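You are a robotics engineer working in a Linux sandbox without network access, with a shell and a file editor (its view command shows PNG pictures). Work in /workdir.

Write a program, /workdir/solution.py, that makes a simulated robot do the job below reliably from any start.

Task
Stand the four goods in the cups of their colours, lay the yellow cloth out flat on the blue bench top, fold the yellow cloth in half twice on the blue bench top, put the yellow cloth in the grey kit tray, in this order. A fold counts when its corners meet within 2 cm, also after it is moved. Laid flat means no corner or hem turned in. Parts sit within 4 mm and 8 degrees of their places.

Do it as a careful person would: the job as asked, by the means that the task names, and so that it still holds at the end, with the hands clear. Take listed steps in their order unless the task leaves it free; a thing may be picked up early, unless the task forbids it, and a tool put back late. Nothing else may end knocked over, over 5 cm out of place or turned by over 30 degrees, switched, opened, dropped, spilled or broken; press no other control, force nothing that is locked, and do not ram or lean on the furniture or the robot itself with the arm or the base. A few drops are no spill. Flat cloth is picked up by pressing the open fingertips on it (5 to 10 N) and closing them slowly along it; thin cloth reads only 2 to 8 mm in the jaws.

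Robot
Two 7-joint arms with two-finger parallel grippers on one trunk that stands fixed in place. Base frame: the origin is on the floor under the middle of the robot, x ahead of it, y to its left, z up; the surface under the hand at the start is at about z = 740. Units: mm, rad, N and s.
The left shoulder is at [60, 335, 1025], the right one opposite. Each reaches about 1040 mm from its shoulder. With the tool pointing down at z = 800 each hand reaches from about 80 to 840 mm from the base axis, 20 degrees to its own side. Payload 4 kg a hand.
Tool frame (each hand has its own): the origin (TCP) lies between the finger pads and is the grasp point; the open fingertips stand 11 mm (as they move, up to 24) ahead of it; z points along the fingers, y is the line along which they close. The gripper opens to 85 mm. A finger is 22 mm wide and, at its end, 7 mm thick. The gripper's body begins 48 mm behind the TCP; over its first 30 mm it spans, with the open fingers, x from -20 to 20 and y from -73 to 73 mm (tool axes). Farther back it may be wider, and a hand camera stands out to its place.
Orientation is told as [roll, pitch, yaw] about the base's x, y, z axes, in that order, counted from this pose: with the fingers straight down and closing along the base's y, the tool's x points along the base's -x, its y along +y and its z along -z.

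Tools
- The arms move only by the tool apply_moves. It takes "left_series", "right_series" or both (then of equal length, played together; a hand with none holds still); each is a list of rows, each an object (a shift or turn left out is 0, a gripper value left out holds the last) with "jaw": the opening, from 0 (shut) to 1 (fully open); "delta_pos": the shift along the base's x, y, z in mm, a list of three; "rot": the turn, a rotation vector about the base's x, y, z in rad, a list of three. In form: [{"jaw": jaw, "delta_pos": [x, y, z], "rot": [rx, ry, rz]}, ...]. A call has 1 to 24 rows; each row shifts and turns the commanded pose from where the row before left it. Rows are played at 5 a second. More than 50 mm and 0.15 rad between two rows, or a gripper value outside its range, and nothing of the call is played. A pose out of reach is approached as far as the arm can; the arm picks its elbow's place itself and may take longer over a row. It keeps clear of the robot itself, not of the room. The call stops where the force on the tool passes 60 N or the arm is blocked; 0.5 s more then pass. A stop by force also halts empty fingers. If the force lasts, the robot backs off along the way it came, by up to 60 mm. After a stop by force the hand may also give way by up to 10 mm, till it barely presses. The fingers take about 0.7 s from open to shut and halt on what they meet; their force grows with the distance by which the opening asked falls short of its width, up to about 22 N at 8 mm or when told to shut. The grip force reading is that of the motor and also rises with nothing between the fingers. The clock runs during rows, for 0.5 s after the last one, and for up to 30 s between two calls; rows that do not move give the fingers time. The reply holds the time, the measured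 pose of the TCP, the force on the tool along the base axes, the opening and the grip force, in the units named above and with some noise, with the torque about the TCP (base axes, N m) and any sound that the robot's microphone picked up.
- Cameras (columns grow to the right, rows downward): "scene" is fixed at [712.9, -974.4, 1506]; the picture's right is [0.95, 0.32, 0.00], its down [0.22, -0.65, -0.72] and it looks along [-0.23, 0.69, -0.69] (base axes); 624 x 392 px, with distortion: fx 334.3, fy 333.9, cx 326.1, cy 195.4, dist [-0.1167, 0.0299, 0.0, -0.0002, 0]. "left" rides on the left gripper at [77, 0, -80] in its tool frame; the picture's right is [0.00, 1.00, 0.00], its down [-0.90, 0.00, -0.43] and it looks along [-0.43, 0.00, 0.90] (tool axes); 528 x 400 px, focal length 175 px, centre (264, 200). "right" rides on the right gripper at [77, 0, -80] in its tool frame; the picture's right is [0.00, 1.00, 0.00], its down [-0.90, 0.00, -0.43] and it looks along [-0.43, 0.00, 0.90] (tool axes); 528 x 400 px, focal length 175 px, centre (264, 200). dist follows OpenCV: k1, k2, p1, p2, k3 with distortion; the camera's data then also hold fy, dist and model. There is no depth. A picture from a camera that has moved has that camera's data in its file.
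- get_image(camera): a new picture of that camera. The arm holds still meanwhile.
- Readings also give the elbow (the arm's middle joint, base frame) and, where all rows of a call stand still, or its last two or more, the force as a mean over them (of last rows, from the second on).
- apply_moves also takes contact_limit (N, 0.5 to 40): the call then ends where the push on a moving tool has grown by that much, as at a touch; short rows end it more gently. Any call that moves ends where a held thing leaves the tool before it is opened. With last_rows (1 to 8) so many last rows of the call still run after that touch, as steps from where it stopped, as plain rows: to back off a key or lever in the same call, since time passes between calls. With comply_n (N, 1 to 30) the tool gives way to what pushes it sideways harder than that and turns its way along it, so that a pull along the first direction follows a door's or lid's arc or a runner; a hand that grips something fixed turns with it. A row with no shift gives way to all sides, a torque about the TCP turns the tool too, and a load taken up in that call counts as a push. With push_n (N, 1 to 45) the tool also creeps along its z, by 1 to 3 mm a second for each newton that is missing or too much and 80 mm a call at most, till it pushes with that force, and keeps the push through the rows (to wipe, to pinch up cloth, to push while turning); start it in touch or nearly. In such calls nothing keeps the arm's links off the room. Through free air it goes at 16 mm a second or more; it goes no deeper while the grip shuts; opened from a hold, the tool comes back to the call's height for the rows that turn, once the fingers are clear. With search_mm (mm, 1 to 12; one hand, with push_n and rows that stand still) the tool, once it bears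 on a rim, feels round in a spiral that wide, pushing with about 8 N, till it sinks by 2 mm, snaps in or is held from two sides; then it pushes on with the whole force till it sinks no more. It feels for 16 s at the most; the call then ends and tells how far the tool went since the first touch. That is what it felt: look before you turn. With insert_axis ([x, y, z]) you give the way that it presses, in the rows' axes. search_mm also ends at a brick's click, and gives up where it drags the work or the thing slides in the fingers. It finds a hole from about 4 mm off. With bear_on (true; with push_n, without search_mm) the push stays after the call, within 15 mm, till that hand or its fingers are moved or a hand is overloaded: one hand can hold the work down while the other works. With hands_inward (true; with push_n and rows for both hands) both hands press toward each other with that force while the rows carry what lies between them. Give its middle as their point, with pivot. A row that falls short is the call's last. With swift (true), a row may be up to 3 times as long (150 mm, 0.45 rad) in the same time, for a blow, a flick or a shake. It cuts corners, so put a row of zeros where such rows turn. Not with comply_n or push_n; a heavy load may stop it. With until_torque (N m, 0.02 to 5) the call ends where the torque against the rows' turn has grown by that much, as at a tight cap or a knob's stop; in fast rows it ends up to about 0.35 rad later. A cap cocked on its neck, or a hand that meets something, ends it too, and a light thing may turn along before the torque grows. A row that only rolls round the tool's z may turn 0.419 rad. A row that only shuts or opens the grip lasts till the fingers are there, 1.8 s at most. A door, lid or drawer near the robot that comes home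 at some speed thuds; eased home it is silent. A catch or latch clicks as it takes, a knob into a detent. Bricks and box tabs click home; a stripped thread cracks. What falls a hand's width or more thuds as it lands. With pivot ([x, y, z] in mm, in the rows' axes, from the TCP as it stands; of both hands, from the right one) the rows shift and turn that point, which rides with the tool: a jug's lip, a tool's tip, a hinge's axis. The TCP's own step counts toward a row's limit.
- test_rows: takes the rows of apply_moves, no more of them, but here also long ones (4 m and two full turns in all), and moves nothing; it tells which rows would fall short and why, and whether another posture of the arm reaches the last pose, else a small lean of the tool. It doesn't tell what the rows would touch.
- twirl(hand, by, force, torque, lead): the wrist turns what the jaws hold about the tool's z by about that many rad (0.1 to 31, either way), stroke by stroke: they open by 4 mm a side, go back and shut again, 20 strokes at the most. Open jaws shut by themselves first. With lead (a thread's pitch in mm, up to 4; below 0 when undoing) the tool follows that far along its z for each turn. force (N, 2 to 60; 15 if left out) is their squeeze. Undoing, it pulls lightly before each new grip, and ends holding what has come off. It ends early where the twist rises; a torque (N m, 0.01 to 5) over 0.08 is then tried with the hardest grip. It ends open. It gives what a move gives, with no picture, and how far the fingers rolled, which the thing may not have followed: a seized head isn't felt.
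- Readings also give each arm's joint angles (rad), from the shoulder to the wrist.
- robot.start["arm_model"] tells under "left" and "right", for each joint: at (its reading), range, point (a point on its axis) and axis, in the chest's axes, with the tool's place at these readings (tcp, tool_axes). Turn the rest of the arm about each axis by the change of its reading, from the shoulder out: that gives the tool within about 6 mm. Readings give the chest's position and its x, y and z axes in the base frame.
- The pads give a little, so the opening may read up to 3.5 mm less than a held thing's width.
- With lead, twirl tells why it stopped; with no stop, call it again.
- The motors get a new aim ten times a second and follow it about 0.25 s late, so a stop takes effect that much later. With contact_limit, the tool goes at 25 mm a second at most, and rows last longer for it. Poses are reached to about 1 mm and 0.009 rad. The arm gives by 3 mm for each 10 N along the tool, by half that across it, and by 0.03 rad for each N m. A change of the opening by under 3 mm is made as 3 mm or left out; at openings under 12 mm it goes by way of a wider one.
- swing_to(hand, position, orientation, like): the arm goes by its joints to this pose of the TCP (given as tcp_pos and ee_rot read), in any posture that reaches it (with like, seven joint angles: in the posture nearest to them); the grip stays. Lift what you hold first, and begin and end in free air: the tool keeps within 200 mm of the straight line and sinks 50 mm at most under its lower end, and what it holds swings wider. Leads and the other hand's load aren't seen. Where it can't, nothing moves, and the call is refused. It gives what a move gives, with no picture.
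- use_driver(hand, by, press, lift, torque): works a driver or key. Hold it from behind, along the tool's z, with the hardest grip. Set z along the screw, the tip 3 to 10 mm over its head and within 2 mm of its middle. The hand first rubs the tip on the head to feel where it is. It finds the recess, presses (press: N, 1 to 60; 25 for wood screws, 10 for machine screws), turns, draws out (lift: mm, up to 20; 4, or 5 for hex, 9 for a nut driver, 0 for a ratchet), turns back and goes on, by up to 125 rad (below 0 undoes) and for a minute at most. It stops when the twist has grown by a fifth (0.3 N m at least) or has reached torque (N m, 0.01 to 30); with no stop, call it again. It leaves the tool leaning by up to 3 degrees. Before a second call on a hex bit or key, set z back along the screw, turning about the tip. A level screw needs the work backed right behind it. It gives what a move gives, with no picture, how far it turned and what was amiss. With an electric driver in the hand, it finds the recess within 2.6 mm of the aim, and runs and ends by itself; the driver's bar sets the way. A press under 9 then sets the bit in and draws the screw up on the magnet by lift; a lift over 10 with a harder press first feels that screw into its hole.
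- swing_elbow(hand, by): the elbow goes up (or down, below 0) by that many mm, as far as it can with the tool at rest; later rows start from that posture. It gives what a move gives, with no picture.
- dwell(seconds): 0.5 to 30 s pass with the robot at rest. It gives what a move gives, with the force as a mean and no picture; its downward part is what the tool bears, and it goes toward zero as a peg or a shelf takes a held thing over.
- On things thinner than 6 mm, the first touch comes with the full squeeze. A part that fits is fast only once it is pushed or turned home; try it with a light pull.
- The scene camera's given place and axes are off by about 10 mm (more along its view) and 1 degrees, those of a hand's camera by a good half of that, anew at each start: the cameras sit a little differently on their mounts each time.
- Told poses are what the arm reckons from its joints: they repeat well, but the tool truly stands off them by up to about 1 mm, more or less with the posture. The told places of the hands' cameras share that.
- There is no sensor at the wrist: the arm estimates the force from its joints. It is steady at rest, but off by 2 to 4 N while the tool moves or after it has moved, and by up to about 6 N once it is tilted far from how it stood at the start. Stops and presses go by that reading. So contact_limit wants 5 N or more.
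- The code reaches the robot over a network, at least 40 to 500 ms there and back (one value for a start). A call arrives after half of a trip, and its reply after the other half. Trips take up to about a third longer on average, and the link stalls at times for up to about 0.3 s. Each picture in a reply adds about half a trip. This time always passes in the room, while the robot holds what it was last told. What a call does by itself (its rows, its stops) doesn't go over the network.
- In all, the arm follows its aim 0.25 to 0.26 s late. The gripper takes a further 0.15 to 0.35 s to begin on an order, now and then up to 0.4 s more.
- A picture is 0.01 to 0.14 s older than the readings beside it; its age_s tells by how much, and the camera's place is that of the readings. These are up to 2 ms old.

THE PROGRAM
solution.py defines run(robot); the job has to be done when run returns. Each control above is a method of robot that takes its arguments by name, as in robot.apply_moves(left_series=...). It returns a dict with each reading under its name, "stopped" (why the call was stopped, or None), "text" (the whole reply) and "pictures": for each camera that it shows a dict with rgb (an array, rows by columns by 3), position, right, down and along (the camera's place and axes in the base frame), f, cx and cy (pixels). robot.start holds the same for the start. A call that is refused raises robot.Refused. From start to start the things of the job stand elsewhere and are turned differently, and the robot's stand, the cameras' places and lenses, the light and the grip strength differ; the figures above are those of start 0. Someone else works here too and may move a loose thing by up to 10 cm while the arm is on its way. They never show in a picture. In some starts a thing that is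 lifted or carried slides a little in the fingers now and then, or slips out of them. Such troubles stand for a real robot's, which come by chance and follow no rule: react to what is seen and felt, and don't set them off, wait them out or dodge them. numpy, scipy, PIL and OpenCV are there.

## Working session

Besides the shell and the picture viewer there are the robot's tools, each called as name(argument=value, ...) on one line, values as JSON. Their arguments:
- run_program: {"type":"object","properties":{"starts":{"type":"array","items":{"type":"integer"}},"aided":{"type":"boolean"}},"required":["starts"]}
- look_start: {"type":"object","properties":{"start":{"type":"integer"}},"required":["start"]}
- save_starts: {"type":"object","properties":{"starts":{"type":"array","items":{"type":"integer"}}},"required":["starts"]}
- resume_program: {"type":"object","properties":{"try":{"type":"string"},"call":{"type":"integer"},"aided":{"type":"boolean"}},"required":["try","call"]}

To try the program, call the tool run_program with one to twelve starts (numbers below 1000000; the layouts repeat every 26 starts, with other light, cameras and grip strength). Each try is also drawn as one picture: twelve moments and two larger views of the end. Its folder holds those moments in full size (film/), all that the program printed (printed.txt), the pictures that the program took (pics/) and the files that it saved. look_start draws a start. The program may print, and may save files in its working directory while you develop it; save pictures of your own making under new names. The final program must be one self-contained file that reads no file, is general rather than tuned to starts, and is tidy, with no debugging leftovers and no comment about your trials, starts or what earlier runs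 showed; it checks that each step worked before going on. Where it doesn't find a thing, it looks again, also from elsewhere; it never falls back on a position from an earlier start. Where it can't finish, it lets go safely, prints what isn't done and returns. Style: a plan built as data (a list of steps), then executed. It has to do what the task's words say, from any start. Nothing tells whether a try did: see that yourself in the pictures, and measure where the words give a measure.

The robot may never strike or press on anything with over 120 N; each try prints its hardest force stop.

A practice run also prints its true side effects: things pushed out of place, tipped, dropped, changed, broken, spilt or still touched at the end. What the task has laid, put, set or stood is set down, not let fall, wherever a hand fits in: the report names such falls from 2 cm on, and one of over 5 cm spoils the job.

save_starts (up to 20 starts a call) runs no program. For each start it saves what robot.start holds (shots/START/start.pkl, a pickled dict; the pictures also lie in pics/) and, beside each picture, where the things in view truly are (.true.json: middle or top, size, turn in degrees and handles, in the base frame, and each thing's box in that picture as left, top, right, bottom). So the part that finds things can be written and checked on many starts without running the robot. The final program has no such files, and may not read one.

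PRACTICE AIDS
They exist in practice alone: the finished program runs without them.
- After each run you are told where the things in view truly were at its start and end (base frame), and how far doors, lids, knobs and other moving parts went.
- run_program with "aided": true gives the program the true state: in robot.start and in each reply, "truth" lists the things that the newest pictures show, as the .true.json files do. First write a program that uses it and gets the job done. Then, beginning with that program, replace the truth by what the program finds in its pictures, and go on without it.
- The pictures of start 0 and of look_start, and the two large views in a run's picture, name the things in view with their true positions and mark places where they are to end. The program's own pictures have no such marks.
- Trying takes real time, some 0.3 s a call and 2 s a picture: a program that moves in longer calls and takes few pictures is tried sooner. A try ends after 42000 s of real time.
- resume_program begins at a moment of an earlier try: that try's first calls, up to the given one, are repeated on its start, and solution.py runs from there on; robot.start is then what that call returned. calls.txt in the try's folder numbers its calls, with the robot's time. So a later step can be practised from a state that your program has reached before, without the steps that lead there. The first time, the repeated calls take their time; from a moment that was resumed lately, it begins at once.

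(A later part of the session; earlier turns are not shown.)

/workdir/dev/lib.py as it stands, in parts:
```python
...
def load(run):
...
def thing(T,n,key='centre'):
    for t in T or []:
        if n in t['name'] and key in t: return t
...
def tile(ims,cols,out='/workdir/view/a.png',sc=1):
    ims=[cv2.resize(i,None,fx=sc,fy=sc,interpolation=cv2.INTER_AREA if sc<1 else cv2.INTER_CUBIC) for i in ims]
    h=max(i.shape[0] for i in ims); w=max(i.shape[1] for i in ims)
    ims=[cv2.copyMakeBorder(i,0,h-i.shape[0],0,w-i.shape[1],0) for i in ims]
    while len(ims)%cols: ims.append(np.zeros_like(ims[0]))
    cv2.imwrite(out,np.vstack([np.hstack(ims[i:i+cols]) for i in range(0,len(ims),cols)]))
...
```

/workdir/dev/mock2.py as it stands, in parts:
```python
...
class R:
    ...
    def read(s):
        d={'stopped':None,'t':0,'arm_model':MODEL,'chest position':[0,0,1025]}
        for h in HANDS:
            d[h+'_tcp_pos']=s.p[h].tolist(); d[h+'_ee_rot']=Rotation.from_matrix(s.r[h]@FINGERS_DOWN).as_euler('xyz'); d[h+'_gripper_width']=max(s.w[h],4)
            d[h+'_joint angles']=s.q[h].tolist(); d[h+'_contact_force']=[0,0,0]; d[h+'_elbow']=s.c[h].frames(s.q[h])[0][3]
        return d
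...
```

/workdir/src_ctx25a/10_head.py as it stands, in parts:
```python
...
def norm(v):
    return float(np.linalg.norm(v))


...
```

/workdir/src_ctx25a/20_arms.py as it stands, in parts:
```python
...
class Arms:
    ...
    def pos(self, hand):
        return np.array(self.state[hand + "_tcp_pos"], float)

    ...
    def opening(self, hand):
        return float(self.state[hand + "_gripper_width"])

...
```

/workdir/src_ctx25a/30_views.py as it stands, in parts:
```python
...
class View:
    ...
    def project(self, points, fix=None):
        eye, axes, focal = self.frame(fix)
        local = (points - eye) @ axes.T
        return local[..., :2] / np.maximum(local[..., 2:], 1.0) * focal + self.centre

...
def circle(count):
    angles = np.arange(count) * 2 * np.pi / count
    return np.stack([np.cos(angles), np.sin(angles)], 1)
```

```bash
cd /workdir && cat dev/t_k.py; cat dev/show.py; cat exp/dbg.py; grep -n "^## " runs/102_start133/dbg.txt | cut -c1-150 | sed -n 20,75p
```

```text
# close-ups of corner checks: usage t_k.py mingap RUN.. ; shows true offset of the corner from the ideal
import sys,re; sys.path.insert(0,'/workdir/dev'); from lib import *
ims=[]; half=26; zoom=3.8
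for d in sorted(sum((glob.glob('/workdir/runs/%s*'%a) for a in sys.argv[2:]),[])):
    calls={int(a):float(g) for a,g in re.findall(r'## corner (\d+) \d+ (\S+)',open(d+'/dbg.txt').read())}
    L,cams,V=load(os.path.basename(d))
    for v in V:
        if v.i in calls:
            c=np.array(thing(v.truth,'cloth')['own_corners']); c=c[np.linalg.norm(c[:,:2]-v.eye[:2],axis=1).argmin()]
            if calls[v.i]<float(sys.argv[1]) and c[2]<748: continue
            p=v.project(c[None])[0]; m=np.clip(p.astype(int),half,v.size-half)
            im=cv2.resize(bgr(v)[m[1]-half:m[1]+half,m[0]-half:m[0]+half],None,fx=zoom,fy=zoom,interpolation=cv2.INTER_CUBIC)
            cv2.circle(im,tuple(int(x) for x in (p-m+half+0.5)*zoom),2,(0,0,255),1)
            cv2.putText(im,'%s #%d g%.0f z%.0f'%(d[-3:],v.i,calls[v.i],c[2]-740),(4,14),0,0.5,(255,255,255),1); ims.append(im)
print(len(ims)); tile(ims[:48],8)
# usage: show.py run cols scale i1 i2 ...  (call numbers of get_image)
import sys; sys.path.insert(0,'/workdir/dev'); from lib import *
ims=[]
cols,sc=int(sys.argv[1]),float(sys.argv[2])
for a in sys.argv[3:]:
    if '_' in a: L,cams,V=load(a); run=a; continue
    for v in V:
        if v.i==int(a):
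            im=bgr(v); cv2.putText(im,f'{run} #{v.i} {v.hand}',(4,14),0,0.5,(255,255,255),1); ims.append(im)
tile(ims,cols,sc=sc)
# ======== dev helpers for the cloth stage
import os
_LIMIT = 1000
VAR = dict(trip=7.0, bias=9.0, lee=8.0, pics=True, depth=34.0, push=13.0, splay=0.08, tilt=0.12)
def truth(job):
    for e in _LOG[::-1]:
        for t in e[1].get('truth') or []:
            if 'own_corners' in t: return t
def debug_tell(job, label, outline=None):
    t = truth(job)
    if not t: note(label, 'call', len(_LOG) - 1); return
    c = np.array(t['own_corners'])
    d = [norm(c[k] - c[(k + 1) % 4]) for k in range(4)] + [norm(c[0] - c[2]), norm(c[1] - c[3])]
    note(label, 'call', len(_LOG) - 1, c.astype(int).tolist(), np.round(d).astype(int).tolist(), 'open', t['lies_open'], 'top', t['top_z'], 'err %.0f/%.0f' % (max(d), max(norm((a - b)[:2]) for a in c for b in c)))
def debug_look(job, hands, label):
    t = truth(job); a = job.arms
    if t:
        c = np.array(t['own_corners']); c = c[np.argsort(c[:, 2])]
        note('res', label, 'call', len(_LOG), 'rel', (c - a.tip('right')).round().astype(int).tolist(), 'jaws', a.opening('right'), a.opening('left'), 'tip', a.tip('right').round(), 'F', a.force('right').round())
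    if VAR['pics']:
        for h in hands.split(): job.look(h)
def debug_corner(job, k, gap):
    note('corner', len(_LOG) - 1, k, gap)
def debug_hold(hold, lay, kind='fold'):
    note('hold', len(_LOG) - 1, {h: [*np.round(g.xy, 1).tolist(), round(float(g.yaw), 2), g.opening] for h, g in hold.grips.items()}, 'span', hold.span, 'lay', lay.end, lay.direction, round(norm(lay.end - lay.stops[0].middle)), kind, 'slack', hold.slack, 'drag' if lay.over_edge else 'land')
def debug_stroke(poses, push=0):
    note('stroke', [[(p.pos + p.rot[:, 2] * fingertip(0.0))[:2].round().astype(int).tolist() for p in path] for path in poses.values()], 'comfort', 0, [round(slant(p[0]), 2) for p in poses.values()])
def soft_goods(job):
    try: stand_goods(job)
    except Trouble as t: note('goods failed', t); free_carrier(job)
PLAN[1] = PLAN[1]._replace(action=soft_goods)
306:## res hook1 call 231 rel [[287, 75, -1], [185, 368, 5], [3, -3, 8], [-108, 266, 9]] jaws 2.90 85.30 tip [ 554. -176.  742.] F [ 1.  2. -0.]
310:## res hook2 call 234 rel [[238, -23, -1], [136, 270, 5], [3, -2, 7], [-157, 168, 9]] jaws 2.90 85.30 tip [603. -78. 742.] F [0. 2. 4.]
315:## res hook3 call 238 rel [[292, 86, -74], [4, 0, -69], [191, 380, -68], [-101, 278, -64]] jaws 20.20 85.30 tip [ 543. -199.  815.] F [ 0.  2. -1.
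319:## seen call 240 [[442, 79, 751], [547, -199, 746], [835, -113, 741], [734, 181, 747]] [297, 301, 311, 309, 438, 424] open 0.99 top 754.00 err 438
322:## corner 242 2 1.32
325:## corner 244 3 2.41
327:## hold 244 {'left': [505.1, 90.5, -1.26, 44.0], 'right': [594.9, -186.6, 5.03, 44.0]} span 291.35 lay [725.36   0.  ] [ 1. -0.] 340 turn slack 0.
340:## seen call 255 [[681, 157, 751], [687, -143, 752], [491, -154, 741], [496, 161, 741]] [300, 197, 315, 185, 365, 359] open 0.80 top 752.00 err 36
343:## hold 255 {'left': [507.1, 132.9, 3.13, 40.0], 'right': [503.1, -127.4, 3.13, 40.0]} span 220.38 lay [405.36   0.  ] [-1.  0.] 400 edge slack 0.
354:## seen call 264 [[697, 170, 741], [695, -136, 749], [394, -140, 741], [390, 140, 744]] [306, 301, 280, 308, 433, 411] open 0.95 top 758.00 err 43
356:## stroke [[[678, 152], [723, 155], [768, 156]], [[683, -124], [728, -125], [773, -124]]] comfort 0 [0.08, 0.12]
364:## seen call 271 [[718, 168, 741], [787, -135, 745], [488, -208, 741], [417, 89, 741]] [311, 308, 305, 311, 441, 433] open 0.99 top 753.00 err 441
368:## corner 273 0 1.55
371:## corner 275 1 2.38
374:## corner 277 2 11.20
375:## stroke [[[771, -126], [785, -135], [780, -131], [764, -121], [742, -108], [719, -94], [701, -83], [692, -78]]] comfort 0 [0.2]
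379:## res hook0 call 281 rel [[-54, 293, -1], [14, -8, -1], [-284, -83, -1], [-355, 214, -1]] jaws 36.40 85.30 tip [ 772. -125.  742.] F [0. 2. 1.]
382:## res hook1 call 283 rel [[-40, 282, -2], [-268, -93, -2], [-341, 202, -2], [1, -1, -1]] jaws 2.90 85.30 tip [ 785. -134.  743.] F [1. 2. 1.]
386:## res hook2 call 286 rel [[52, 224, -2], [-177, -152, -2], [-250, 144, -2], [1, 0, 0]] jaws 2.90 85.30 tip [694. -76. 743.] F [1. 1. 4.]
391:## res hook3 call 290 rel [[-49, 291, -72], [6, 0, -72], [-275, -86, -72], [-350, 209, -72]] jaws 20.20 85.30 tip [ 800. -147.  813.] F [2. 1. 1.]
395:## seen call 292 [[751, 144, 741], [806, -147, 741], [525, -233, 741], [450, 62, 741]] [296, 294, 304, 312, 440, 413] open 0.98 top 752.00 err 440
396:## stroke [[[757, -120], [819, -157], [828, -163]]] comfort 0 [0.24]
407:## seen call 302 [[784, 126, 741], [838, -164, 741], [555, -236, 741], [484, 42, 741]] [295, 292, 287, 312, 428, 410] open 0.97 top 761.00 err 428
410:## corner 304 3 1.95
421:## hold 304 {'left': [812.8, -160.7, 2.5, 48.0]} span 0.00 lay [665.36 180.  ] [0.48 0.88] 410 tip slack 0.00 land
430:## seen call 311 [[799, 115, 741], [839, -179, 741], [572, -236, 741], [495, 35, 741]] [297, 273, 282, 314, 418, 405] open 0.93 top 769.00 err 418
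434:## stroke [[[783, 92], [773, 137], [762, 180]], [[515, 24], [502, 67], [491, 111]]] comfort 0 [0.16, 0.0]
442:## seen call 318 [[781, 187, 741], [837, -109, 741], [549, -189, 741], [477, 115, 741]] [301, 299, 312, 312, 442, 424] open 0.98 top 751.00 err 44
446:## corner 320 0 1.00
449:## corner 322 1 2.31
450:## stroke [[[792, -83], [843, -115], [852, -121]]] comfort 0 [0.36]
459:## seen call 330 [[807, 168, 741], [864, -121, 741], [587, -212, 741], [507, 88, 741]] [295, 292, 310, 310, 439, 414] open 0.98 top 751.00 err 439
462:## corner 332 3 1.63
469:## hold 332 {'left': [526.4, 60.0, 3.4, 49.0], 'right': [589.3, -178.7, 3.4, 49.0]} span 197.81 lay [405.36   0.  ] [-1.  0.] 400 edge slack 1.19 
480:## seen call 341 [[692, 170, 741], [689, -132, 741], [391, -127, 741], [392, 141, 741]] [302, 298, 268, 301, 423, 403] open 0.93 top 761.00 err 42
482:## stroke [[[674, 152], [719, 157], [764, 157]], [[677, -119], [722, -123], [767, -123]]] comfort 0 [0.04, 0.08]
490:## seen call 348 [[710, 168, 741], [776, -133, 741], [478, -204, 741], [411, 93, 741]] [308, 306, 304, 308, 438, 429] open 0.99 top 754.00 err 438
494:## corner 350 0 1.52
497:## corner 352 1 0.50
500:## corner 354 2 10.91
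501:## stroke [[[760, -125], [774, -134], [768, -131], [753, -121], [731, -107], [708, -93], [690, -82], [681, -76]]] comfort 0 [0.16]
509:## res hook0 call 362 rel [[-51, 292, -1], [15, -8, -1], [-283, -80, -1], [-350, 217, -1]] jaws 36.70 85.30 tip [ 761. -124.  742.] F [1. 1. 2.]
512:## res hook1 call 364 rel [[-38, 286, -2], [-272, -85, -2], [-338, 210, -2], [2, 1, -1]] jaws 2.50 85.30 tip [ 773. -135.  743.] F [ 1.  2. -0.]
516:## res hook2 call 367 rel [[52, 226, -3], [-182, -145, -3], [-248, 150, -3], [2, 1, -1]] jaws 2.50 85.30 tip [683. -75. 744.] F [-1.  2.  3.]
521:## res hook3 call 371 rel [[-52, 295, -74], [-2, 4, -74], [-284, -76, -74], [-351, 218, -74]] jaws 20.50 85.30 tip [ 793. -148.  815.] F [-0.  2. 
525:## seen call 373 [[741, 147, 741], [791, -144, 741], [509, -224, 741], [442, 70, 741]] [295, 293, 302, 309, 438, 409] open 0.97 top 754.00 err 438
526:## stroke [[[738, -113], [806, -156], [815, -161]]] comfort 0 [0.2]
535:## seen call 381 [[741, 147, 741], [792, -144, 741], [509, -224, 741], [442, 70, 741]] [295, 294, 302, 309, 438, 410] open 0.97 top 754.00 err 438
536:## stroke [[[743, -116], [807, -156], [815, -161]]] comfort 0 [0.2]
545:## seen call 389 [[741, 147, 741], [792, -144, 741], [509, -224, 741], [442, 70, 741]] [295, 294, 302, 309, 438, 410] open 0.97 top 754.00 err 438
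548:## corner 391 3 2.34
550:## hold 391 {'left': [675.6, 117.6, -1.33, 44.0], 'right': [746.2, -164.0, 1.82, 44.0]} span 290.34 lay [405.36 -10.  ] [-1.  0.] 400 turn slack 0
561:## seen call 400 [[456, 146, 743], [448, -153, 743], [641, -169, 744], [640, 146, 741]] [299, 194, 315, 184, 365, 355] open 0.79 top 752.00 err 36
564:## hold 400 {'left': [624.2, 117.3, -3.13, 40.0], 'right': [626.4, -143.0, -3.13, 40.0]} span 220.31 lay [715.36   0.  ] [ 1. -0.] 340 edge slack 
575:## seen call 409 [[422, 164, 749], [428, -136, 748], [730, -143, 742], [722, 147, 741]] [300, 302, 290, 301, 435, 408] open 0.94 top 757.00 err 43
578:## stroke [[[432, 148], [436, 193], [440, 238]], [[712, 124], [716, 168], [720, 213]]] comfort 0 [0.0, 0.48]
```

```bash
cd /workdir && cat > dev/t_h.py <<'EOF'
# unhook attempts: table + pictures.  usage: t_h.py RUN [first count]
import sys,re; sys.path.insert(0,'/workdir/dev'); from lib import *
rows=[]; half=30; zoom=3.3
first=int(sys.argv[2]) if len(sys.argv)>2 else 0; cnt=int(sys.argv[3]) if len(sys.argv)>3 else 0
n=0
def short(C,xy):
    k=np.linalg.norm(C[:,:2]-xy,axis=1).argmin()
    return k,445-np.linalg.norm((C[k]-C[(k+2)%4])[:2]),C[k][2]-740
for d in sorted(glob.glob('/workdir/runs/%s*'%sys.argv[1])):
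    txt=open(d+'/dbg.txt').read()
    ev=[(int(m[2]),m[1]) for m in re.finditer(r'## res (hook\d) call (\d+)',txt)]
    if not ev: continue
    cor=[(int(a),float(g)) for a,g in re.findall(r'## corner (\d+) \d+ (\S+)',txt)]
    L,cams,V=load(os.path.basename(d)); Vi={v.i:v for v in V}
    for j in range(0,len(ev)-3,4):
        calls=[e[0] for e in ev[j:j+4]]
        b=max(c for c in cor if c[0]<calls[0]); a=min([c for c in cor if c[0]>calls[3]] or [b])
        v1=Vi[calls[1]]; r=L[calls[1]-1][1]; xy=np.array(r[v1.hand+'_tcp_pos'])[:2]
        C=lambda i:np.array(thing(Vi[i].truth,'cloth')['own_corners'])
        k,s0,z0=short(C(b[0]),xy); after=min(i for i in Vi if i>calls[3]); _,s1,z1=short(C(after),C(after)[k][:2])
        print(n,d[-3:],b,'true short %.0f z %.0f -> %.0f z %.0f'%(s0,z0,s1,z1),'jaw',r[v1.hand+'_gripper_width'],v1.hand,'after',a if a[0]-calls[3]<6 else None)
        if first<=n<first+cnt:
            for i in [b[0]]+calls+[a[0] if a[0]-calls[3]<6 else after]:
                v=Vi[i]; p=v.project(C(i)[k][None])[0]; h=half if i not in calls else 60; z=zoom*half/h
                m=np.clip(p.astype(int),h,v.size-h)
                im=cv2.resize(bgr(v)[m[1]-h:m[1]+h,m[0]-h:m[0]+h],(198,198),interpolation=cv2.INTER_CUBIC)
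                cv2.circle(im,tuple(int(x) for x in (p-m+h+0.5)*z),2,(0,0,255),1)
                cv2.putText(im,'%d: %s #%d'%(n,d[-3:],i),(4,14),0,0.5,(255,255,255),1); rows.append(im)
        n+=1
if rows: tile(rows,6)
EOF
python dev/t_h.py 102 0 6
```

```text
0 133 (223, 10.63) true short 13 z 8 -> 21 z 6 jaw 2.9 right after (242, 1.32)
1 133 (277, 11.2) true short 12 z 5 -> 32 z 1 jaw 2.9 right after None
2 133 (354, 10.91) true short 16 z 1 -> 36 z 1 jaw 2.5 right after None
3 133 (475, 9.25) true short 16 z 1 -> 31 z 3 jaw 2.5 right after (475, 9.25)
4 135 (343, 13.25) true short 31 z 11 -> 21 z 10 jaw 1.7 left after (360, 10.15)
5 135 (360, 10.15) true short 21 z 10 -> 9 z 5 jaw 1.2 left after (377, 3.16)
6 136 (231, 8.62) true short 18 z 9 -> 10 z 11 jaw 1.9 left after (248, 7.6)
7 139 (235, 8.66) true short 12 z 1 -> 2 z 1 jaw 2.4 right after (252, 5.64)
8 139 (252, 5.64) true short 2 z 1 -> 4 z 1 jaw 2.0 right after (271, 6.66)
9 140 (295, 14.0) true short 54 z 27 -> 46 z 25 jaw 0.0 left after (312, 5.81)
10 140 (321, 6.18) true short -1 z 5 -> 7 z 6 jaw 2.1 left after None
11 146 (193, 12.48) true short 35 z 1 -> 33 z 1 jaw 2.0 right after None
12 146 (269, 12.31) true short 16 z 16 -> 10 z 10 jaw 2.0 left after (288, 8.13)
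13 148 (177, 12.95) true short 13 z 7 -> 11 z 1 jaw 1.5 left after (196, 11.36)
14 148 (229, 9.81) true short 14 z 8 -> 13 z 4 jaw 2.3 right after None
15 148 (347, 9.5) true short 25 z 9 -> 26 z 7 jaw 2.3 right after None
16 148 (374, 7.74) true short 27 z 1 -> 29 z 1 jaw 3.0 left after None
17 148 (468, 12.78) true short 12 z 1 -> 29 z 1 jaw 2.7 left after (468, 12.78)
18 150 (186, 7.98) true short 33 z 12 -> 28 z 10 jaw 1.6 right after (203, 4.61)
19 150 (217, 11.31) true short 22 z 15 -> 10 z 11 jaw 1.6 right after (234, 8.0)
20 150 (234, 8.0) true short 10 z 11 -> 6 z 6 jaw 1.2 right after (251, 5.25)
21 150 (251, 5.25) true short 6 z 6 -> 13 z 1 jaw 2.0 right after (268, 2.1)
22 150 (319, 9.02) true short 9 z 8 -> 4 z 1 jaw 2.0 left after (336, 5.3)
23 150 (336, 5.3) true short 4 z 1 -> 3 z 1 jaw 0.0 left after (353, 5.24)
24 166 (223, 7.75) true short 44 z 17 -> 43 z 19 jaw 2.8 left after None
25 166 (298, 5.27) true short 47 z 11 -> 35 z 9 jaw 1.6 left after None
26 166 (321, 12.18) true short 20 z 20 -> 5 z 13 jaw 1.6 left after None
27 166 (340, 5.65) true short 5 z 13 -> 5 z 11 jaw 2.1 left after (363, 4.75)
28 166 (422, 12.94) true short 19 z 20 -> 15 z 15 jaw 2.1 left after None
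```

View /workdir/view/a.png

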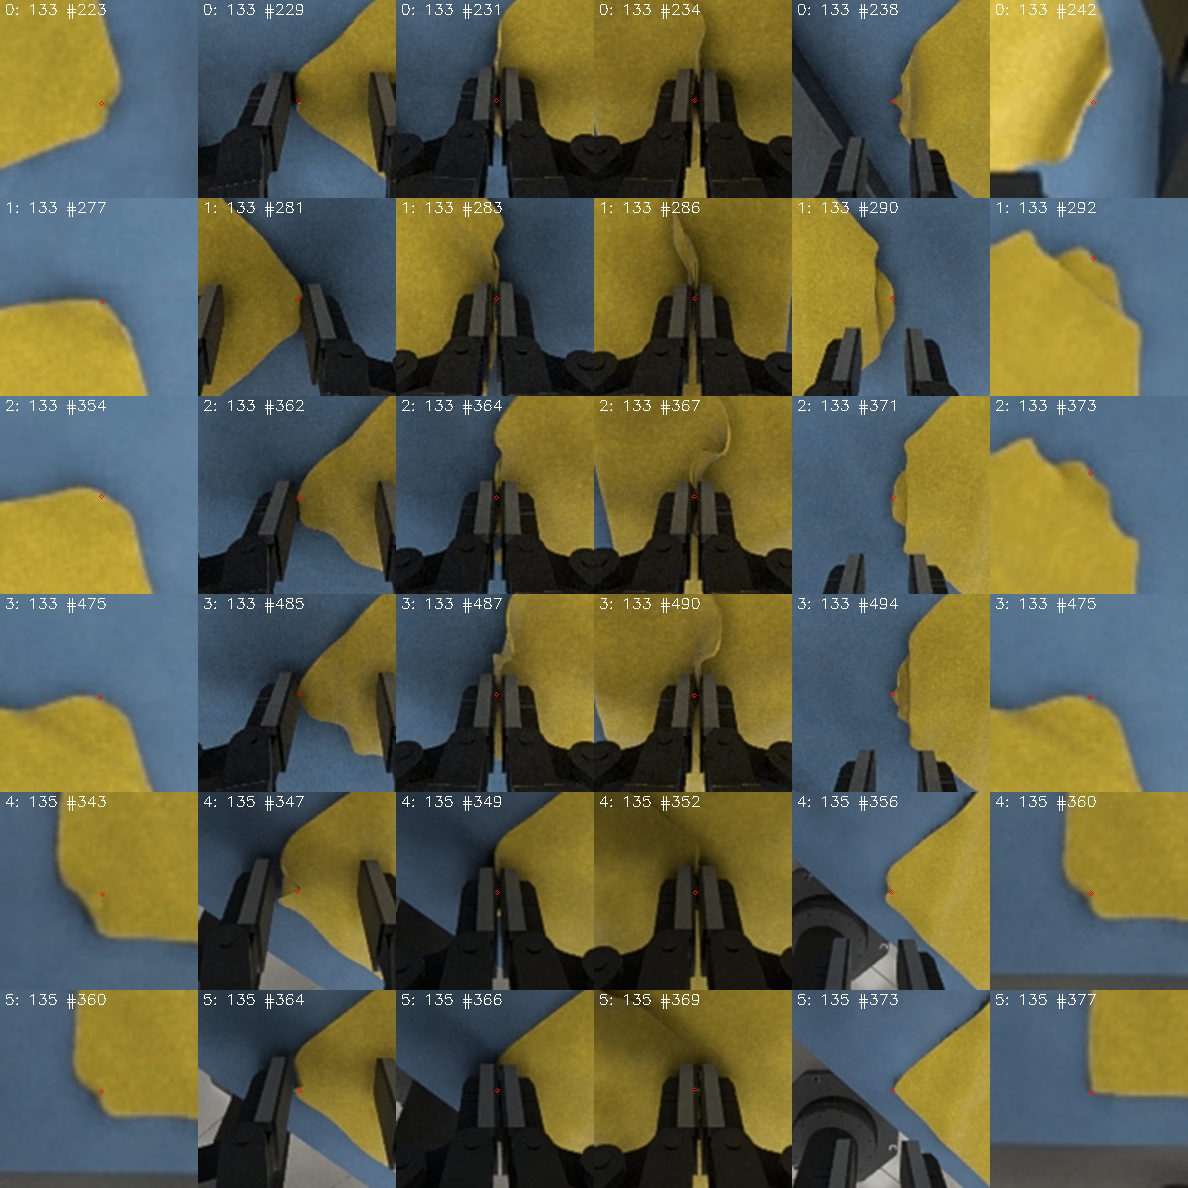

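```bash
cd /workdir && cat dev/t_c.py; python dev/t_c.py 102 146 150 153 | cut -c1-100; cat src/76_fold.py
```

```text
# corner offsets (relative to their mean, layer order bottom..top after fold 2, in the sheet's frame at each stage)
import sys,glob,pickle,re,numpy as np
np.set_printoptions(precision=0,suppress=True,linewidth=200)
for d in sorted(glob.glob('/workdir/runs/%s_*'%sys.argv[1])):
    if sys.argv[2:] and d.split('start')[1] not in sys.argv[2:]: continue
    L=pickle.load(open(d+'/log.pkl','rb'))
    def tr(i):
        for e in L[i::-1]:
            for t in e[1].get('truth') or []:
                if 'own_corners' in t: return t
    order=None; first=True
    for line in open(d+'/dbg.txt'):
        m=re.match(r'## (?:res )?(folded|turned|stowed|under|fed|taken|pinched|down|out|up) call (\d+)',line)
        if not m: continue
        t=tr(min(int(m[2]),len(L)-1)); c=np.array(t['own_corners']); D=np.linalg.norm(c[:,None]-c,axis=2).max()
        if D>150: order=None; continue
        if order is None: order=np.argsort(c[:,2]); print(d[-12:])
        c=c[order]; o=c[:,:2].mean(0); u=o-t['centre'][:2]; a=np.arctan2(u[1],u[0])
        A=np.array([[np.cos(a+s),np.sin(a+s)] for s in (np.pi/4,-np.pi/4)])
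        r=np.c_[(c[:,:2]-o)@A.T,c[:,2]-740]
        print('  %-7s %3d  %2d  '%(m[1],int(m[2]),D),'  '.join('%3d %3d %3d'%tuple(np.round(x)) for x in r))
102_start146
  down    394  28    -3   0   1    0   3   3    8  -4  25   -4   0  29
  out     398  14    -4  -1   1    1   1   3    7  -2  11   -4   2  13
  up      402  14    -4  -1   1    1   1   3    7  -2  11   -4   2  13
  folded  407  14    -4  -1   1    1   1   3    7  -2  11   -4   2  13
  turned  418  12    -3  -3   1    0   0   2    6   0  10   -3   3  11
  turned  426  11    -2  -3   1    1   0   2    4   0  10   -3   3  11
102_start150
  down    411  22    -2   5   1   -3   5   3    7  -9  16   -2  -1  22
  out     415   8     0   2   1   -1   2   2    3  -5   3   -1   2   4
  up      419   8     0   2   1   -1   2   2    3  -5   3   -1   2   4
  folded  426   8     0   2   1   -1   2   2    3  -5   3   -1   2   4
  turned  437   7     0   0   1   -1   2   2    3  -4   3   -1   2   4
  turned  446   7     0   0   1   -1   1   2    3  -4   3   -1   2   4
  pinched 472   5     0   0   1   -1   1   2    2  -2   5    0   1   4
  down    477   7    -1   2   5   -1   1   7    2  -3   9    0   0   9
  up      483   7    -2   2   5   -2   2   7    2  -4   9    1   0   9
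  stowed  486   7    -2   2   5   -2   2   7    2  -4   9    1   0   9
102_start153
  down    247  30     4   1   1    0   2   2    4   0  28   -8  -3  29
  out     251  12     0  -3   1   -2  -1   1    7   2   6   -5   1   8
  up      253  12     0  -3   1   -2  -1   1    7   2   6   -5   1   8
  folded  258  12     0  -3   1   -2  -1   1    7   2   6   -5   1   8
  turned  269  11     0  -4   1   -3   0   1    7   2   6   -4   2   7
  turned  277  12     0  -3   1   -2  -1   1    7   2   6   -5   2   7
  pinched 298  15     0  -4   1   -2  -1   1    8   0   6   -6   4   7
  down    309  17     2   4   5   -6   3   6    9  -5  11   -5  -2  12
  up      313  15     3   3   5   -5   2   6    8  -5  12   -7   0  12
  stowed  316  15     3   3   5   -5   2   6    8  -5  12   -7   0  12
# ---------------------------------------------------------------- folding the cloth and stowing it

PLEAT = 19.0    # height of the pleat by which the cloth is lifted for the first fold
# All layers of the folded cloth are taken by their faces, at a corner that sticks out over the bench's near edge.
OVERHANG = {CLOTH: 19.0, CLOTH / 2: 23.0}    # by the length of the cloth; much farther and the corner droops
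FEED = 19.0     # it is slid on by this much once a finger lies under it
SKEW = -0.38    # the cloth is turned by this much, so that its other near corner stays on the bench
SLOPE = 0.9        # the right hand lies this far over, with its fingers pointing left
SLOPING_PLACE = np.array([470.0, -330.0])    # here it can be laid over and set upright without its wrist passing straight
# The way of the hands in the second fold: share of the distance, height, share of the half turn, slack between them.
ARCH = [(0.03, 22, 0.03, 3), (0.15, 65, 0.2, 8), (0.33, 102, 0.38, 12), (0.5, 115, 0.52, 12),
        (0.68, 102, 0.66, 12), (0.84, 68, 0.82, 8), (0.95, 32, 0.97, 1), (1.0, 14, 1.0, -3)]
# Their way into the tray: how far before their last place they are, how high, and how many mm a row they go there.
# The layers of the hanging cloth gape; drawing it in over the tray's rim closes them.
DESCENT = [(205, 184, 25), (205, 152, 20), (170, 132, 20), (120, 104, 20), (75, 76, 15), (35, 48, 15), (10, 28, 12), (0, 16, 12)]
# The tries at pinching the crease: how far from its end, how deep, and with how many newtons.
SCOOPS = [(19.0, 27.0, 12.0), (21.0, 32.0, 15.0), (23.0, 38.0, 18.0)]


class Sheet(namedtuple("Sheet", "near_open far_open far_crease near_crease")):
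    """The corners of folded cloth that lies with its last crease on the left."""

    @classmethod
    def seen(cls, job):
        side, axis = job.crease, -across(job.crease)
        tips = [job.cloth.tips[job.cloth.corner_toward(a * axis + b * side)] for a, b in ((1, -1), (1, 1), (-1, 1))]
        return cls(job.cloth.points[np.argmin(job.cloth.points @ (axis + side))], *tips)

    @classmethod
    def planned(cls, job, y, length):
        corner, axis = np.array([job.bench.near - OVERHANG[length], y]), along(SKEW)
        return cls(*(corner + a * length * axis + b * CLOTH / 2 * across(axis) for a, b in ((0, 0), (1, 0), (1, 1), (0, 1))))

    @property
    def axis(self):
        return unit(self.far_open + self.far_crease - self.near_open - self.near_crease)

    def fed(self, distance):
        return Sheet(*(np.array(self) - distance * self.axis))

    @property
    def middle(self):
        return np.mean(self, 0)

    def bite(self, bench):
        """Where the tip of the finger under the overhanging corner belongs."""
        x = bench.near - 15
        return np.array([x, self.near_open[1] + (x - self.near_open[0]) * np.tan(heading(self.axis)) + (20 if norm(self.far_open - self.near_open) > 0.75 * CLOTH else 24)])

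    def crease_grip(self, inset, depth, outline=None):
        """The grip in which one finger stands on the cloth while the other sweeps the crease up against it, and its pose.
        That finger holds the better the less the hand leans."""
        side, point, opening = across(self.axis), self.near_crease + inset * self.axis, depth + 13
        if outline:
            offsets = outline.points - point
            point = point + side * (offsets[np.abs(offsets @ self.axis) < 11] @ side).max(initial=-20.0)
        grip = Grip(point + (opening / 2 - depth) * side, heading(self.axis) + np.pi, opening, -opening / 2 * side)
        return grip, reaching("left", at(grip.xy, BENCH_Z + 6), grip.yaw, opening, level=True, closest=256.0)


def aslant(tip, jaw, yaw=np.pi, way=np.pi / 2, slope=SLOPE):
    """The pose with the fingers sloping down toward a heading, and the tip of the lower finger's pad at tip."""
    rot = tool(yaw, 0.0, slope * along(way))
    return Pose(tip + jaw / 2 * rot[:, 1] * np.sign(rot[2, 1]) - fingertip(jaw) * rot[:, 2], rot, jaw)


def check_folds(outline, length, leeway=0.0):
    """Layers that do not lie on each other make the outline too large or ragged, and crumpled ones too small."""
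    excess = np.sort(np.linalg.norm(np.roll(outline.tips, -1, 0) - outline.tips, axis=1)) - np.repeat([CLOTH / 2, length], 2)
    debug("size?", outline.spread, excess, outline.corner_gaps, outline.raggedness)
    if max(excess.max() - 16, -25 - excess.min(), outline.corner_gaps.max() - 17) > leeway + VAR["lee"] * (length < CLOTH):
        raise Spoilt("the folds are uneven")


def plan_first_fold(job):
    """The lift by both ends of the cloth's middle line, or None if the arms cannot make it."""
    sides = np.roll(job.cloth.frame, -1, 0) - job.cloth.frame
    grips = side_grips(job.cloth, int(abs(sides[0, 1]) > abs(sides[1, 1])), 0.5, 12.0, 2 * PLEAT)
    hold, lay, comfort = best_hold(job, grips, lambda _: plan_drags(job, CLOTH, CLOTH / 2 - PLEAT + 15, [15]))
    return Lift("fold", hold, lay) if comfort >= 0 else None


def fold_once(job):
    """Lift the cloth so that it hangs in two equal halves, lay it down like that, and check its new size."""
    lift = is_square(job.cloth) and plan_first_fold(job)
    if not lift:
        raise Spoilt("the cloth does not lie ready")
    _, hold, lay = lift
    debug_hold(hold, lay)
    if not pinch(job, hold, 9.0 + 4 * job.missed_folds):
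        job.missed_folds += 1
        raise Spoilt("the fingers missed the cloth")
    hold = Hold({hand: grip._replace(xy=job.arms.tip(hand)[:2]) for hand, grip in hold.grips.items()})
    hang_and_lay(job, hold, lay)
    open_hands(job, dict.fromkeys(HANDS, 28 * lay.direction), 50.0)
    job.go({hand: Pose(job.arms.pos(hand) + at(SIDE[hand] * 50 * along(lay.heading), 50.0)) for hand in HANDS})
    job.cloth_place, job.crease = lay.end - 55 * lay.direction, lay.direction
    look_at_cloth(job, "folded")
    check_folds(job.cloth, CLOTH)


def slide_path(job, grips, goal, angle):
    """The poses of hands that press on the cloth while its middle goes to the goal and it turns by the angle."""
    middle = job.cloth.middle
    return [{hand: reaching(hand, at(middle + share * (goal - middle) + turned(grip.xy - middle, share * angle), BENCH_Z + 7),
                            grip.yaw + share * angle, grip.opening, level=True) for hand, grip in grips.items()}
            for share in np.linspace(0, 1, 2 + int(abs(angle) / 0.27))]


def plan_slide(job, goals, angle):
    """The goal, preferably the first, and the path that suit the arms best. Long cloth buckles if one hand turns it
    or pushes much of it ahead, so it is turned by two hands and slid by its leading part."""
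    def comfort(option):
        goal, path = option
        corners = goal + turned(job.cloth.frame - middle, angle)
        limits = [60.0 + 10 * ("left" in path[0]), 3 * clearance(job, [*path[0].values(), *path[-1].values()]),
                  3 * cloth_room(job, corners + [60, 0]).min() + 80]
        limits += [roll_room(hand, [poses[hand] for poses in path]) for hand in path[0]]
        limits += [2 * arm_gap(poses) for poses in path if len(poses) == 2]
        return min(limits) - 200 * max(slant(pose) for poses in path for pose in poses.values()) - 0.05 * norm(goal - goals[0])

    middle, axis, long = job.cloth.middle, across(job.crease), job.cloth.spread > 0.37
    if long and angle:
        spots = [dict(zip(HANDS, (middle + reach * axis, middle - reach * axis))) for reach in (102, -102)]
    else:
        spots = [{hand: middle + long * 40 * (unit(goals[0] - middle) @ axis) ** 3 * axis} for hand in HANDS]
    holds = [{hand: Grip(xy, heading(job.crease) + flip, 76.0) for (hand, xy), flip in zip(spot.items(), flips)}
             for spot in spots for flips in itertools.product((0, np.pi), repeat=len(spot))]
    return max(((goal, slide_path(job, grips, goal, angle)) for goal in goals for grips in holds), key=comfort)


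def press_along(job, path):
    """Press the open fingertips on the cloth just below them, and slide it along the path."""
    push = push_reading(job, path[0], 6.0)
    job.go({**dict.fromkeys(path[0], Pose()), "rows": 8}, push_n=push)
    sunk = {hand: (job.arms.tip(hand)[2] - BENCH_Z - 7) * UP for hand in path[0]}
    job.go(*({**{hand: Pose(pose.pos + sunk[hand], pose.rot) for hand, pose in poses.items()}, "step": 15, "rows": 3}
             for poses in path[1:]), {}, push_n=push)
    job.draw_back({hand: Pose(job.arms.pos(hand) + 60 * UP) for hand in path[0]})


def slide_cloth(job, goals, angle):
    """Slide the folded cloth, as it is, to one of the goals, turning it by the angle."""
    job.cloth_place, path = plan_slide(job, goals, angle)
    approach(job, path[0], path[-1])
    press_along(job, path)
    look_at_cloth(job, "turned")
    job.crease = job.cloth.side_point(job.cloth.side_toward(-turned(job.crease, 0.9 * angle)))[1]


def present_corner(job, length):
    """Slide the cloth until its open corner overhangs the bench's edge, at the place that suits the arms best.
    Returns its corners and how far it remains to be fed."""
    goal = max((Sheet.planned(job, y, length) for y in np.arange(0.0, 270, 10)), key=lambda sheet: edge_comfort(job, sheet))
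    for _ in range(6):
        check_folds(job.cloth, length, 10.0)
        sheet = Sheet.seen(job)
        angle, shift = wrap(SKEW - heading(sheet.axis)), goal.near_open - sheet.near_open
        debug("present", angle, shift, edge_comfort(job, goal))
        if abs(angle) > 0.12:
            places = [goal.middle + [x, y] for x in (25, 75, 125) for y in (0, -40)]
            slide_cloth(job, places, np.clip(angle - 0.02, -1.9, 1.9))
        elif not -6 < shift[0] < 11 or abs(shift[1]) > 15:
            slide_cloth(job, [job.cloth.middle + shift + 3 * unit(shift)], 0.0)
        else:
            return sheet, FEED - shift[0]
    raise Trouble("the cloth could not be slid to the bench's edge")


def glance(job, sheet):
    """Trace the cloth again while the right hand stays at its corner."""
    job.go({"left": overhead(sheet.middle, 440)}, {})
    job.cloth = trace_cloth(job.look("left"))[0] or job.cloth


def feed_corner(job, sheet, distance):
    """Slide the cloth farther out over the edge with the left hand. Returns its corners; the far ones show how far it went."""
    for _ in range(3):
        spot = sheet.near_open + 100 * sheet.axis + 100 * across(sheet.axis)
        path = [{"left": reaching("left", at(spot - way * sheet.axis, BENCH_Z + 7), heading(sheet.axis) + np.pi, 76.0, level=True)}
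                for way in (0, distance + 3)]
        job.go(hovering(path[0]))
        lower_hands(job, path[0])
        press_along(job, path)
        glance(job, sheet)
        seen = Sheet.seen(job)
        way = (sheet.far_open - seen.far_open) @ sheet.axis
        debug("fed", distance, way, seen.near_open - sheet.fed(way).near_open)
        sheet, distance = seen._replace(near_open=sheet.fed(way).near_open), distance - way
        if distance < 6:
            break
    return sheet


def take_corner(job, sheet, feed, thickness):
    """Pass the right hand's lower finger under the overhanging corner from the side, feed the cloth out over it and shut
    the fingers, whose opening tells whether they hold all layers. Returns where the cloth's corners were last."""
    def pose(x, y, z, jaw=66.0):
        return aslant(at(bite + [x, y], BENCH_Z + z), jaw)

    bite = sheet.bite(job.bench)
    job.shift(PARKED)
    high = above(pose(-7, -58, 30))
    job.go(*job.travel("right", high._replace(pos=at(SLOPING_PLACE, high.pos[2]))),
           {"right": Pose(np.maximum(high.pos, [420, -np.inf, 0]))}, {"right": high})
    way = [(-7, -58, 30, 48), (-7, -58, -26, 15), (-7, -3, -26, 12), (-5, -1, -17, 10), (0, 0, -15, 10)]
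    job.go(*({"right": pose(x, y, z), "step": step} for x, y, z, step in way))
    debug_look(job, "", "under")
    sheet = feed_corner(job, sheet, feed)
    debug_look(job, "right", "fed")
    job.go(*({"right": pose(0, 0, 3, jaw), "step": 10} for jaw in np.linspace(66.0, 0.0, 6)), {"rows": 4})
    debug_look(job, "right", "taken")
    if not thickness < job.arms.opening("right") < 18:
        slip_out(job, ["right"])
        raise Trouble("the fingers missed the corner")
    return sheet


def take_crease(job, sheet):
    """Pinch the near end of the cloth's crease with the left hand. Returns where the fingertips of both hands are then."""
    for inset, depth, push in SCOOPS:
        grip, pose = sheet.crease_grip(inset, depth, job.cloth)
        job.go(hovering({"left": pose}))
        lower_hands(job, {"left": pose})
        if gather(job, {"left": grip}, push):
            debug_look(job, "left", "pinched")
            return np.array([job.arms.tip(hand)[:2] for hand in HANDS])
        glance(job, sheet)
    slip_out(job, ["right"])
    raise Trouble("the fingers missed the crease")


def slip_out(job, hands=HANDS):
    """Open sloping hands a little, without moving their lower fingers, and draw these out from under the cloth."""
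    here = {hand: job.pose(hand) for hand in hands}
    loose = {hand: Pose(pos + 7 * rot[:, 1] * np.sign(rot[2, 1]), rot, jaw + 14) for hand, (pos, rot, jaw) in here.items()}
    out = {hand: pos - 42 * unit(rot[:, 2] + 0.15 * UP) for hand, (pos, rot, _) in loose.items()}
    debug_look(job, "right left", "down")
    job.go(loose, {"rows": 3})
    job.draw_back({**{hand: Pose(out[hand]) for hand in hands}, "step": 10})
    debug_look(job, "right", "out")
    job.draw_back({hand: Pose(out[hand] + 60 * UP) for hand in hands})
    debug_look(job, "right", "up")
    job.go({hand: job.rise(hand)[hand] for hand in hands})


def carrying(tips, height, rolled, slack, skew, bearing, slopes):
    """The leg to where the hands hold the near corners at these tips, rolled over by a share of half a turn and leaning
    outward by their slopes. The cloth pointed along the skew when they took it, and now points along the bearing."""
    side, veer = across(along(bearing)), bearing - skew + rolled * max(2 * skew, -0.6)
    left, right = at(tips + np.outer([-slack / 2, slack / 2], side), height)
    return {"left": reaching("left", left + 4 * UP, bearing + (1 + 0.9 * rolled) * np.pi, 0.0, -slopes[0] * side),
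            "right": reaching("right", right, (1 - rolled) * np.pi + veer, 0.0, slopes[1] * across(along(veer))), "step": 20}


def carry_corners(job, legs):
    job.go(*legs, {})
    if len(holding(job)) < 2:
        raise Spoilt("the cloth slipped out of the fingers")


def arch_legs(sheet, starts):
    """The legs on which the hands take the near corners from these places over to the far ones, turning them upside down.
    The cloth lands somewhat toward its open side, which they allow for."""
    skew = heading(sheet.axis)
    edges = ((sheet.near_crease, sheet.far_crease), (sheet.near_open, sheet.far_open))
    trips = np.array([((near + far - 2 * start) @ unit(far - near) + VAR["trip"]) * unit(far - near) + VAR["bias"] * across(sheet.axis)
                      for start, (near, far) in zip(starts, edges)])
    return [carrying(starts + share * trips, BENCH_Z + height, rolled, slack, skew, skew,
                     (np.interp(share, (0, 0.33, 0.68, 0.95), (0, 0.45, 0.45, 0.7)), SLOPE))
            for share, height, rolled, slack in ARCH]


def edge_comfort(job, sheet):
    """How well the hands can take the near corners of cloth that lies like this, and turn them over. The left one
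    pinches best when it stands upright; of good places, those nearer to the tray are better."""
    grip, pinching = sheet.fed(FEED).crease_grip(*SCOOPS[0][:2])
    under = [aslant(at(sheet.bite(job.bench) + [-12, y], BENCH_Z), 50.0) for y in (-55, 0)]
    legs = arch_legs(sheet.fed(FEED), np.array([grip.xy + grip.draw, sheet.bite(job.bench)]))
    taking = min(15.0, 3 * cloth_room(job, np.array(sheet) + [70, 0]).min(), 3 * clearance(job, under),
                 *(ease("right", pose.pos, pose.rot) for pose in under))
    turning = min(3 * clearance(job, [leg[hand] for leg in legs for hand in HANDS]),
                  *(ease(hand, leg[hand].pos, leg[hand].rot) + 30 for leg in legs for hand in HANDS))
    return min(taking - 0.02 * sheet.near_open[1], turning) - 60 * slant(pinching)


def fold_again(job):
    """Take both near corners, carry them over and lay them on the far ones."""
    sheet = take_corner(job, *present_corner(job, CLOTH), 1.9)
    carry_corners(job, arch_legs(sheet, take_crease(job, sheet)))
    slip_out(job)
    job.go({"right": Pose(at(SLOPING_PLACE, job.arms.pos("right")[2]))})
    job.cloth_place, job.crease = sheet.middle + CLOTH / 4 * sheet.axis, -sheet.axis
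    look_at_cloth(job, "folded")
    check_folds(job.cloth, CLOTH / 2)


def crease_hold(job, depth):
    """The grips at both ends of the last crease, so deep, with the cameras turned away from each other."""
    def grip(hand):
        point, inward = job.cloth.side_point(job.cloth.side_toward(job.crease), 0.5 + 0.38 * SIDE[hand])
        return Grip(point + (depth - opening / 2) * inward, heading(inward) + SIDE[hand] * np.pi / 2, opening, opening / 2 * inward, VAR["splay"], VAR["tilt"])

    opening = depth + 13
    hold = Hold({hand: grip(hand) for hand in HANDS})
    hold.level_below = 0.0
    return hold


def plan_stow(job, hold, depth):
    """The lay in the tray's bay, as near to its middle as the goods leave room for the hands."""
    def lay(short, aside):
        end = job.tray.point(CLOTH_BAY, 0) + turned([CLOTH / 4 - depth - short, aside], bearing)
        return Lay([Stop(end - back * along(bearing), height, bearing + np.pi / 2, step) for back, height, step in DESCENT],
                   along(bearing), True)

    def merit(shift):
        *stops, last = lay(*shift).stops
        poses = [pose._replace(jaw=24.0) for stop in stops + [last, last._replace(middle=last.middle + 15 * along(bearing))]
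                 for pose in hold.poses(stop).values()]
        return min(clearance(job, poses), -2.0) - 0.1 * norm(shift)

    bearing = wrap(4 * job.tray.yaw) / 4
    shift = max(itertools.product((0, 5, 10, -5), (0, 10, -10)), key=merit)
    debug("stow", shift, merit(shift))
    return lay(*shift)


def turn_crease_away(job):
    """Slide the folded cloth round until its last crease lies on the far side, where both hands reach it."""
    places = [np.array([max(job.bench.near + 150, 390), y]) for y in np.arange(-20.0, 260, 40)]
    for _ in range(5):
        check_folds(job.cloth, CLOTH / 2, 10.0)
        angle = wrap(-heading(job.crease))
        poses = crease_hold(job, VAR["depth"]).open_poses(5)
        debug("away", angle, [slant(pose) for pose in poses.values()], clearance(job, poses.values()), arm_gap(poses))
        if abs(angle) < 0.5 and max(map(slant, poses.values())) < 0.2 and min(clearance(job, poses.values()), arm_gap(poses)) > 0:
            return
        slide_cloth(job, [place for place in places if job.tray.distance(place) > 150], np.clip(angle, -1.9, 1.9))
    raise Trouble("the cloth could not be turned round")


def carry_to_tray(job):
    """Pinch both ends of the cloth's last crease, lift it and lay it in the tray's bay."""
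    turn_crease_away(job)
    debug_near(job, job.cloth, BENCH_Z)
    job.shift(PARKED)
    find_tray(job)
    for extra in (0, 6, 12):
        depth = VAR["depth"] + extra
        hold = crease_hold(job, depth)
        if pinch(job, hold, VAR["push"] + extra / 2):
            debug_look(job, "left right", "pinched")
            if min(job.arms.opening(hand) for hand in HANDS) > 3.1:
                break
            open_hands(job, {hand: -grip.draw for hand, grip in hold.grips.items()}, depth + 13)
        look_at_cloth(job)
    else:
        raise Trouble("the fingers missed the crease")
    hold.span = norm((job.arms.tip("left") - job.arms.tip("right"))[:2])
    lay = plan_stow(job, hold, depth)
    hang_and_lay(job, hold, lay)
    job.cloth_place = job.tray.point(CLOTH_BAY, 0)
    debug_look(job, "left right", "down")
    open_hands(job, dict.fromkeys(HANDS, 12 * lay.direction), 24.0)
    debug_look(job, "left", "up")
    job.shift(PARKED)


def stow_cloth(job):
    """Put the folded cloth in the tray, and check that all of it lies there, still folded."""
    if job.tray.distance(job.cloth.middle) > 0:
        carry_to_tray(job)
    bay = job.tray.point(CLOTH_BAY, 0)
    outline, _ = trace_cloth(job.look_from("right", viewpoint("right", bay, 930.0, facing("right", bay, 2.9))), TRAY_FLOOR_Z + 5)
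    debug_tell(job, "stowed", outline)
    debug_near(job, outline, TRAY_FLOOR_Z)
    if not outline or job.tray.distance(outline.points).max() > 0:
        raise Spoilt("the cloth is not all in the tray")
    check_folds(outline, CLOTH / 2)
```

```bash
cd /workdir && cat exp/near.py; cat > dev/t_n.py <<'EOF'
# close-ups of the open corner: t_n.py RUN bench|tray [starts]
import sys,re; sys.path.insert(0,'/workdir/dev'); from lib import *
ims=[]; h=50; S=260
for d in sorted(glob.glob('/workdir/runs/%s*'%sys.argv[1])):
    if sys.argv[3:] and d.split('start')[1] not in sys.argv[3:]: continue
    calls=[int(a) for a in re.findall(r'## res near %s call (\d+)'%sys.argv[2],open(d+'/dbg.txt').read())]
    if not calls: continue
    L,cams,V=load(os.path.basename(d))
    for v in V:
        if v.i in calls:
            C=np.array(thing(v.truth,'cloth')['own_corners']); P=v.project(C); m=np.clip(P.mean(0).astype(int),h,v.size-h); z=S/2/h
            im=cv2.resize(bgr(v)[m[1]-h:m[1]+h,m[0]-h:m[0]+h],(S,S),interpolation=cv2.INTER_CUBIC)
            for p,col in zip(P[np.argsort(C[:,2])],[(255,0,0),(0,160,0),(255,0,255),(0,0,255)]): cv2.circle(im,tuple(int(x) for x in (p-m+h+0.5)*z),2,col,1)
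            cv2.putText(im,'%s #%d e%.0f d%.0f'%(d[-3:],v.i,np.linalg.norm(C[:,None]-C,axis=2).max(),np.linalg.norm(v.eye-C.mean(0))),(4,14),0,0.5,(255,255,255),1); ims.append(im)
print(len(ims)); tile(ims,6)
EOF
python dev/t_n.py 102 tray
```

```text
def near_pose(job, xy, yaw, pitch, back, floor):
    rot = tool(yaw, pitch)
    pose = above(Pose(at(xy - back * along(yaw), BENCH_Z) - rot @ np.array([77.0, 0, -80]), rot, JAW_MAX), floor + 26)
    points = job.obstacles()
    while hand_gap(pose, points) < 8: pose = pose._replace(pos=pose.pos + 3 * UP)
    return pose
def near_looks(job, xy, floor, views, label):
    for yaw, pitch, back in views:
        pose = near_pose(job, xy, yaw, pitch, back, floor)
        hand = max(HANDS, key=lambda h: min(ease(h, pose.pos, pose.rot), 20 + (h == 'right')))
        e = ease(hand, pose.pos, pose.rot)
        if e < -5 or job.wall_gap(pose) < 15: note('res near skip', round(yaw, 2), pitch, round(e)); continue
        job.shift({**with_parked({hand: pose}), hand: above(pose)}); job.go({hand: pose}, {}); v = job.look(hand)
        note('res near', label, 'call', len(_LOG) - 1, hand, 'yaw %.2f pitch %.2f' % (yaw, pitch), 'eye', (v.eye - at(xy, floor)).round())
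def debug_near(job, outline, floor):
    if not outline: return
    c = outline.tips[outline.corner_toward(np.array([-1.0, 1.0]))]; d = heading(outline.middle - c); c = c + 8 * along(d)
    near_looks(job, c, floor, [(d - 0.55, -0.6, 45), (d, -0.6, 48), (d + 0.55, -0.6, 45)], 'bench' if floor == BENCH_Z else 'tray')
20
```

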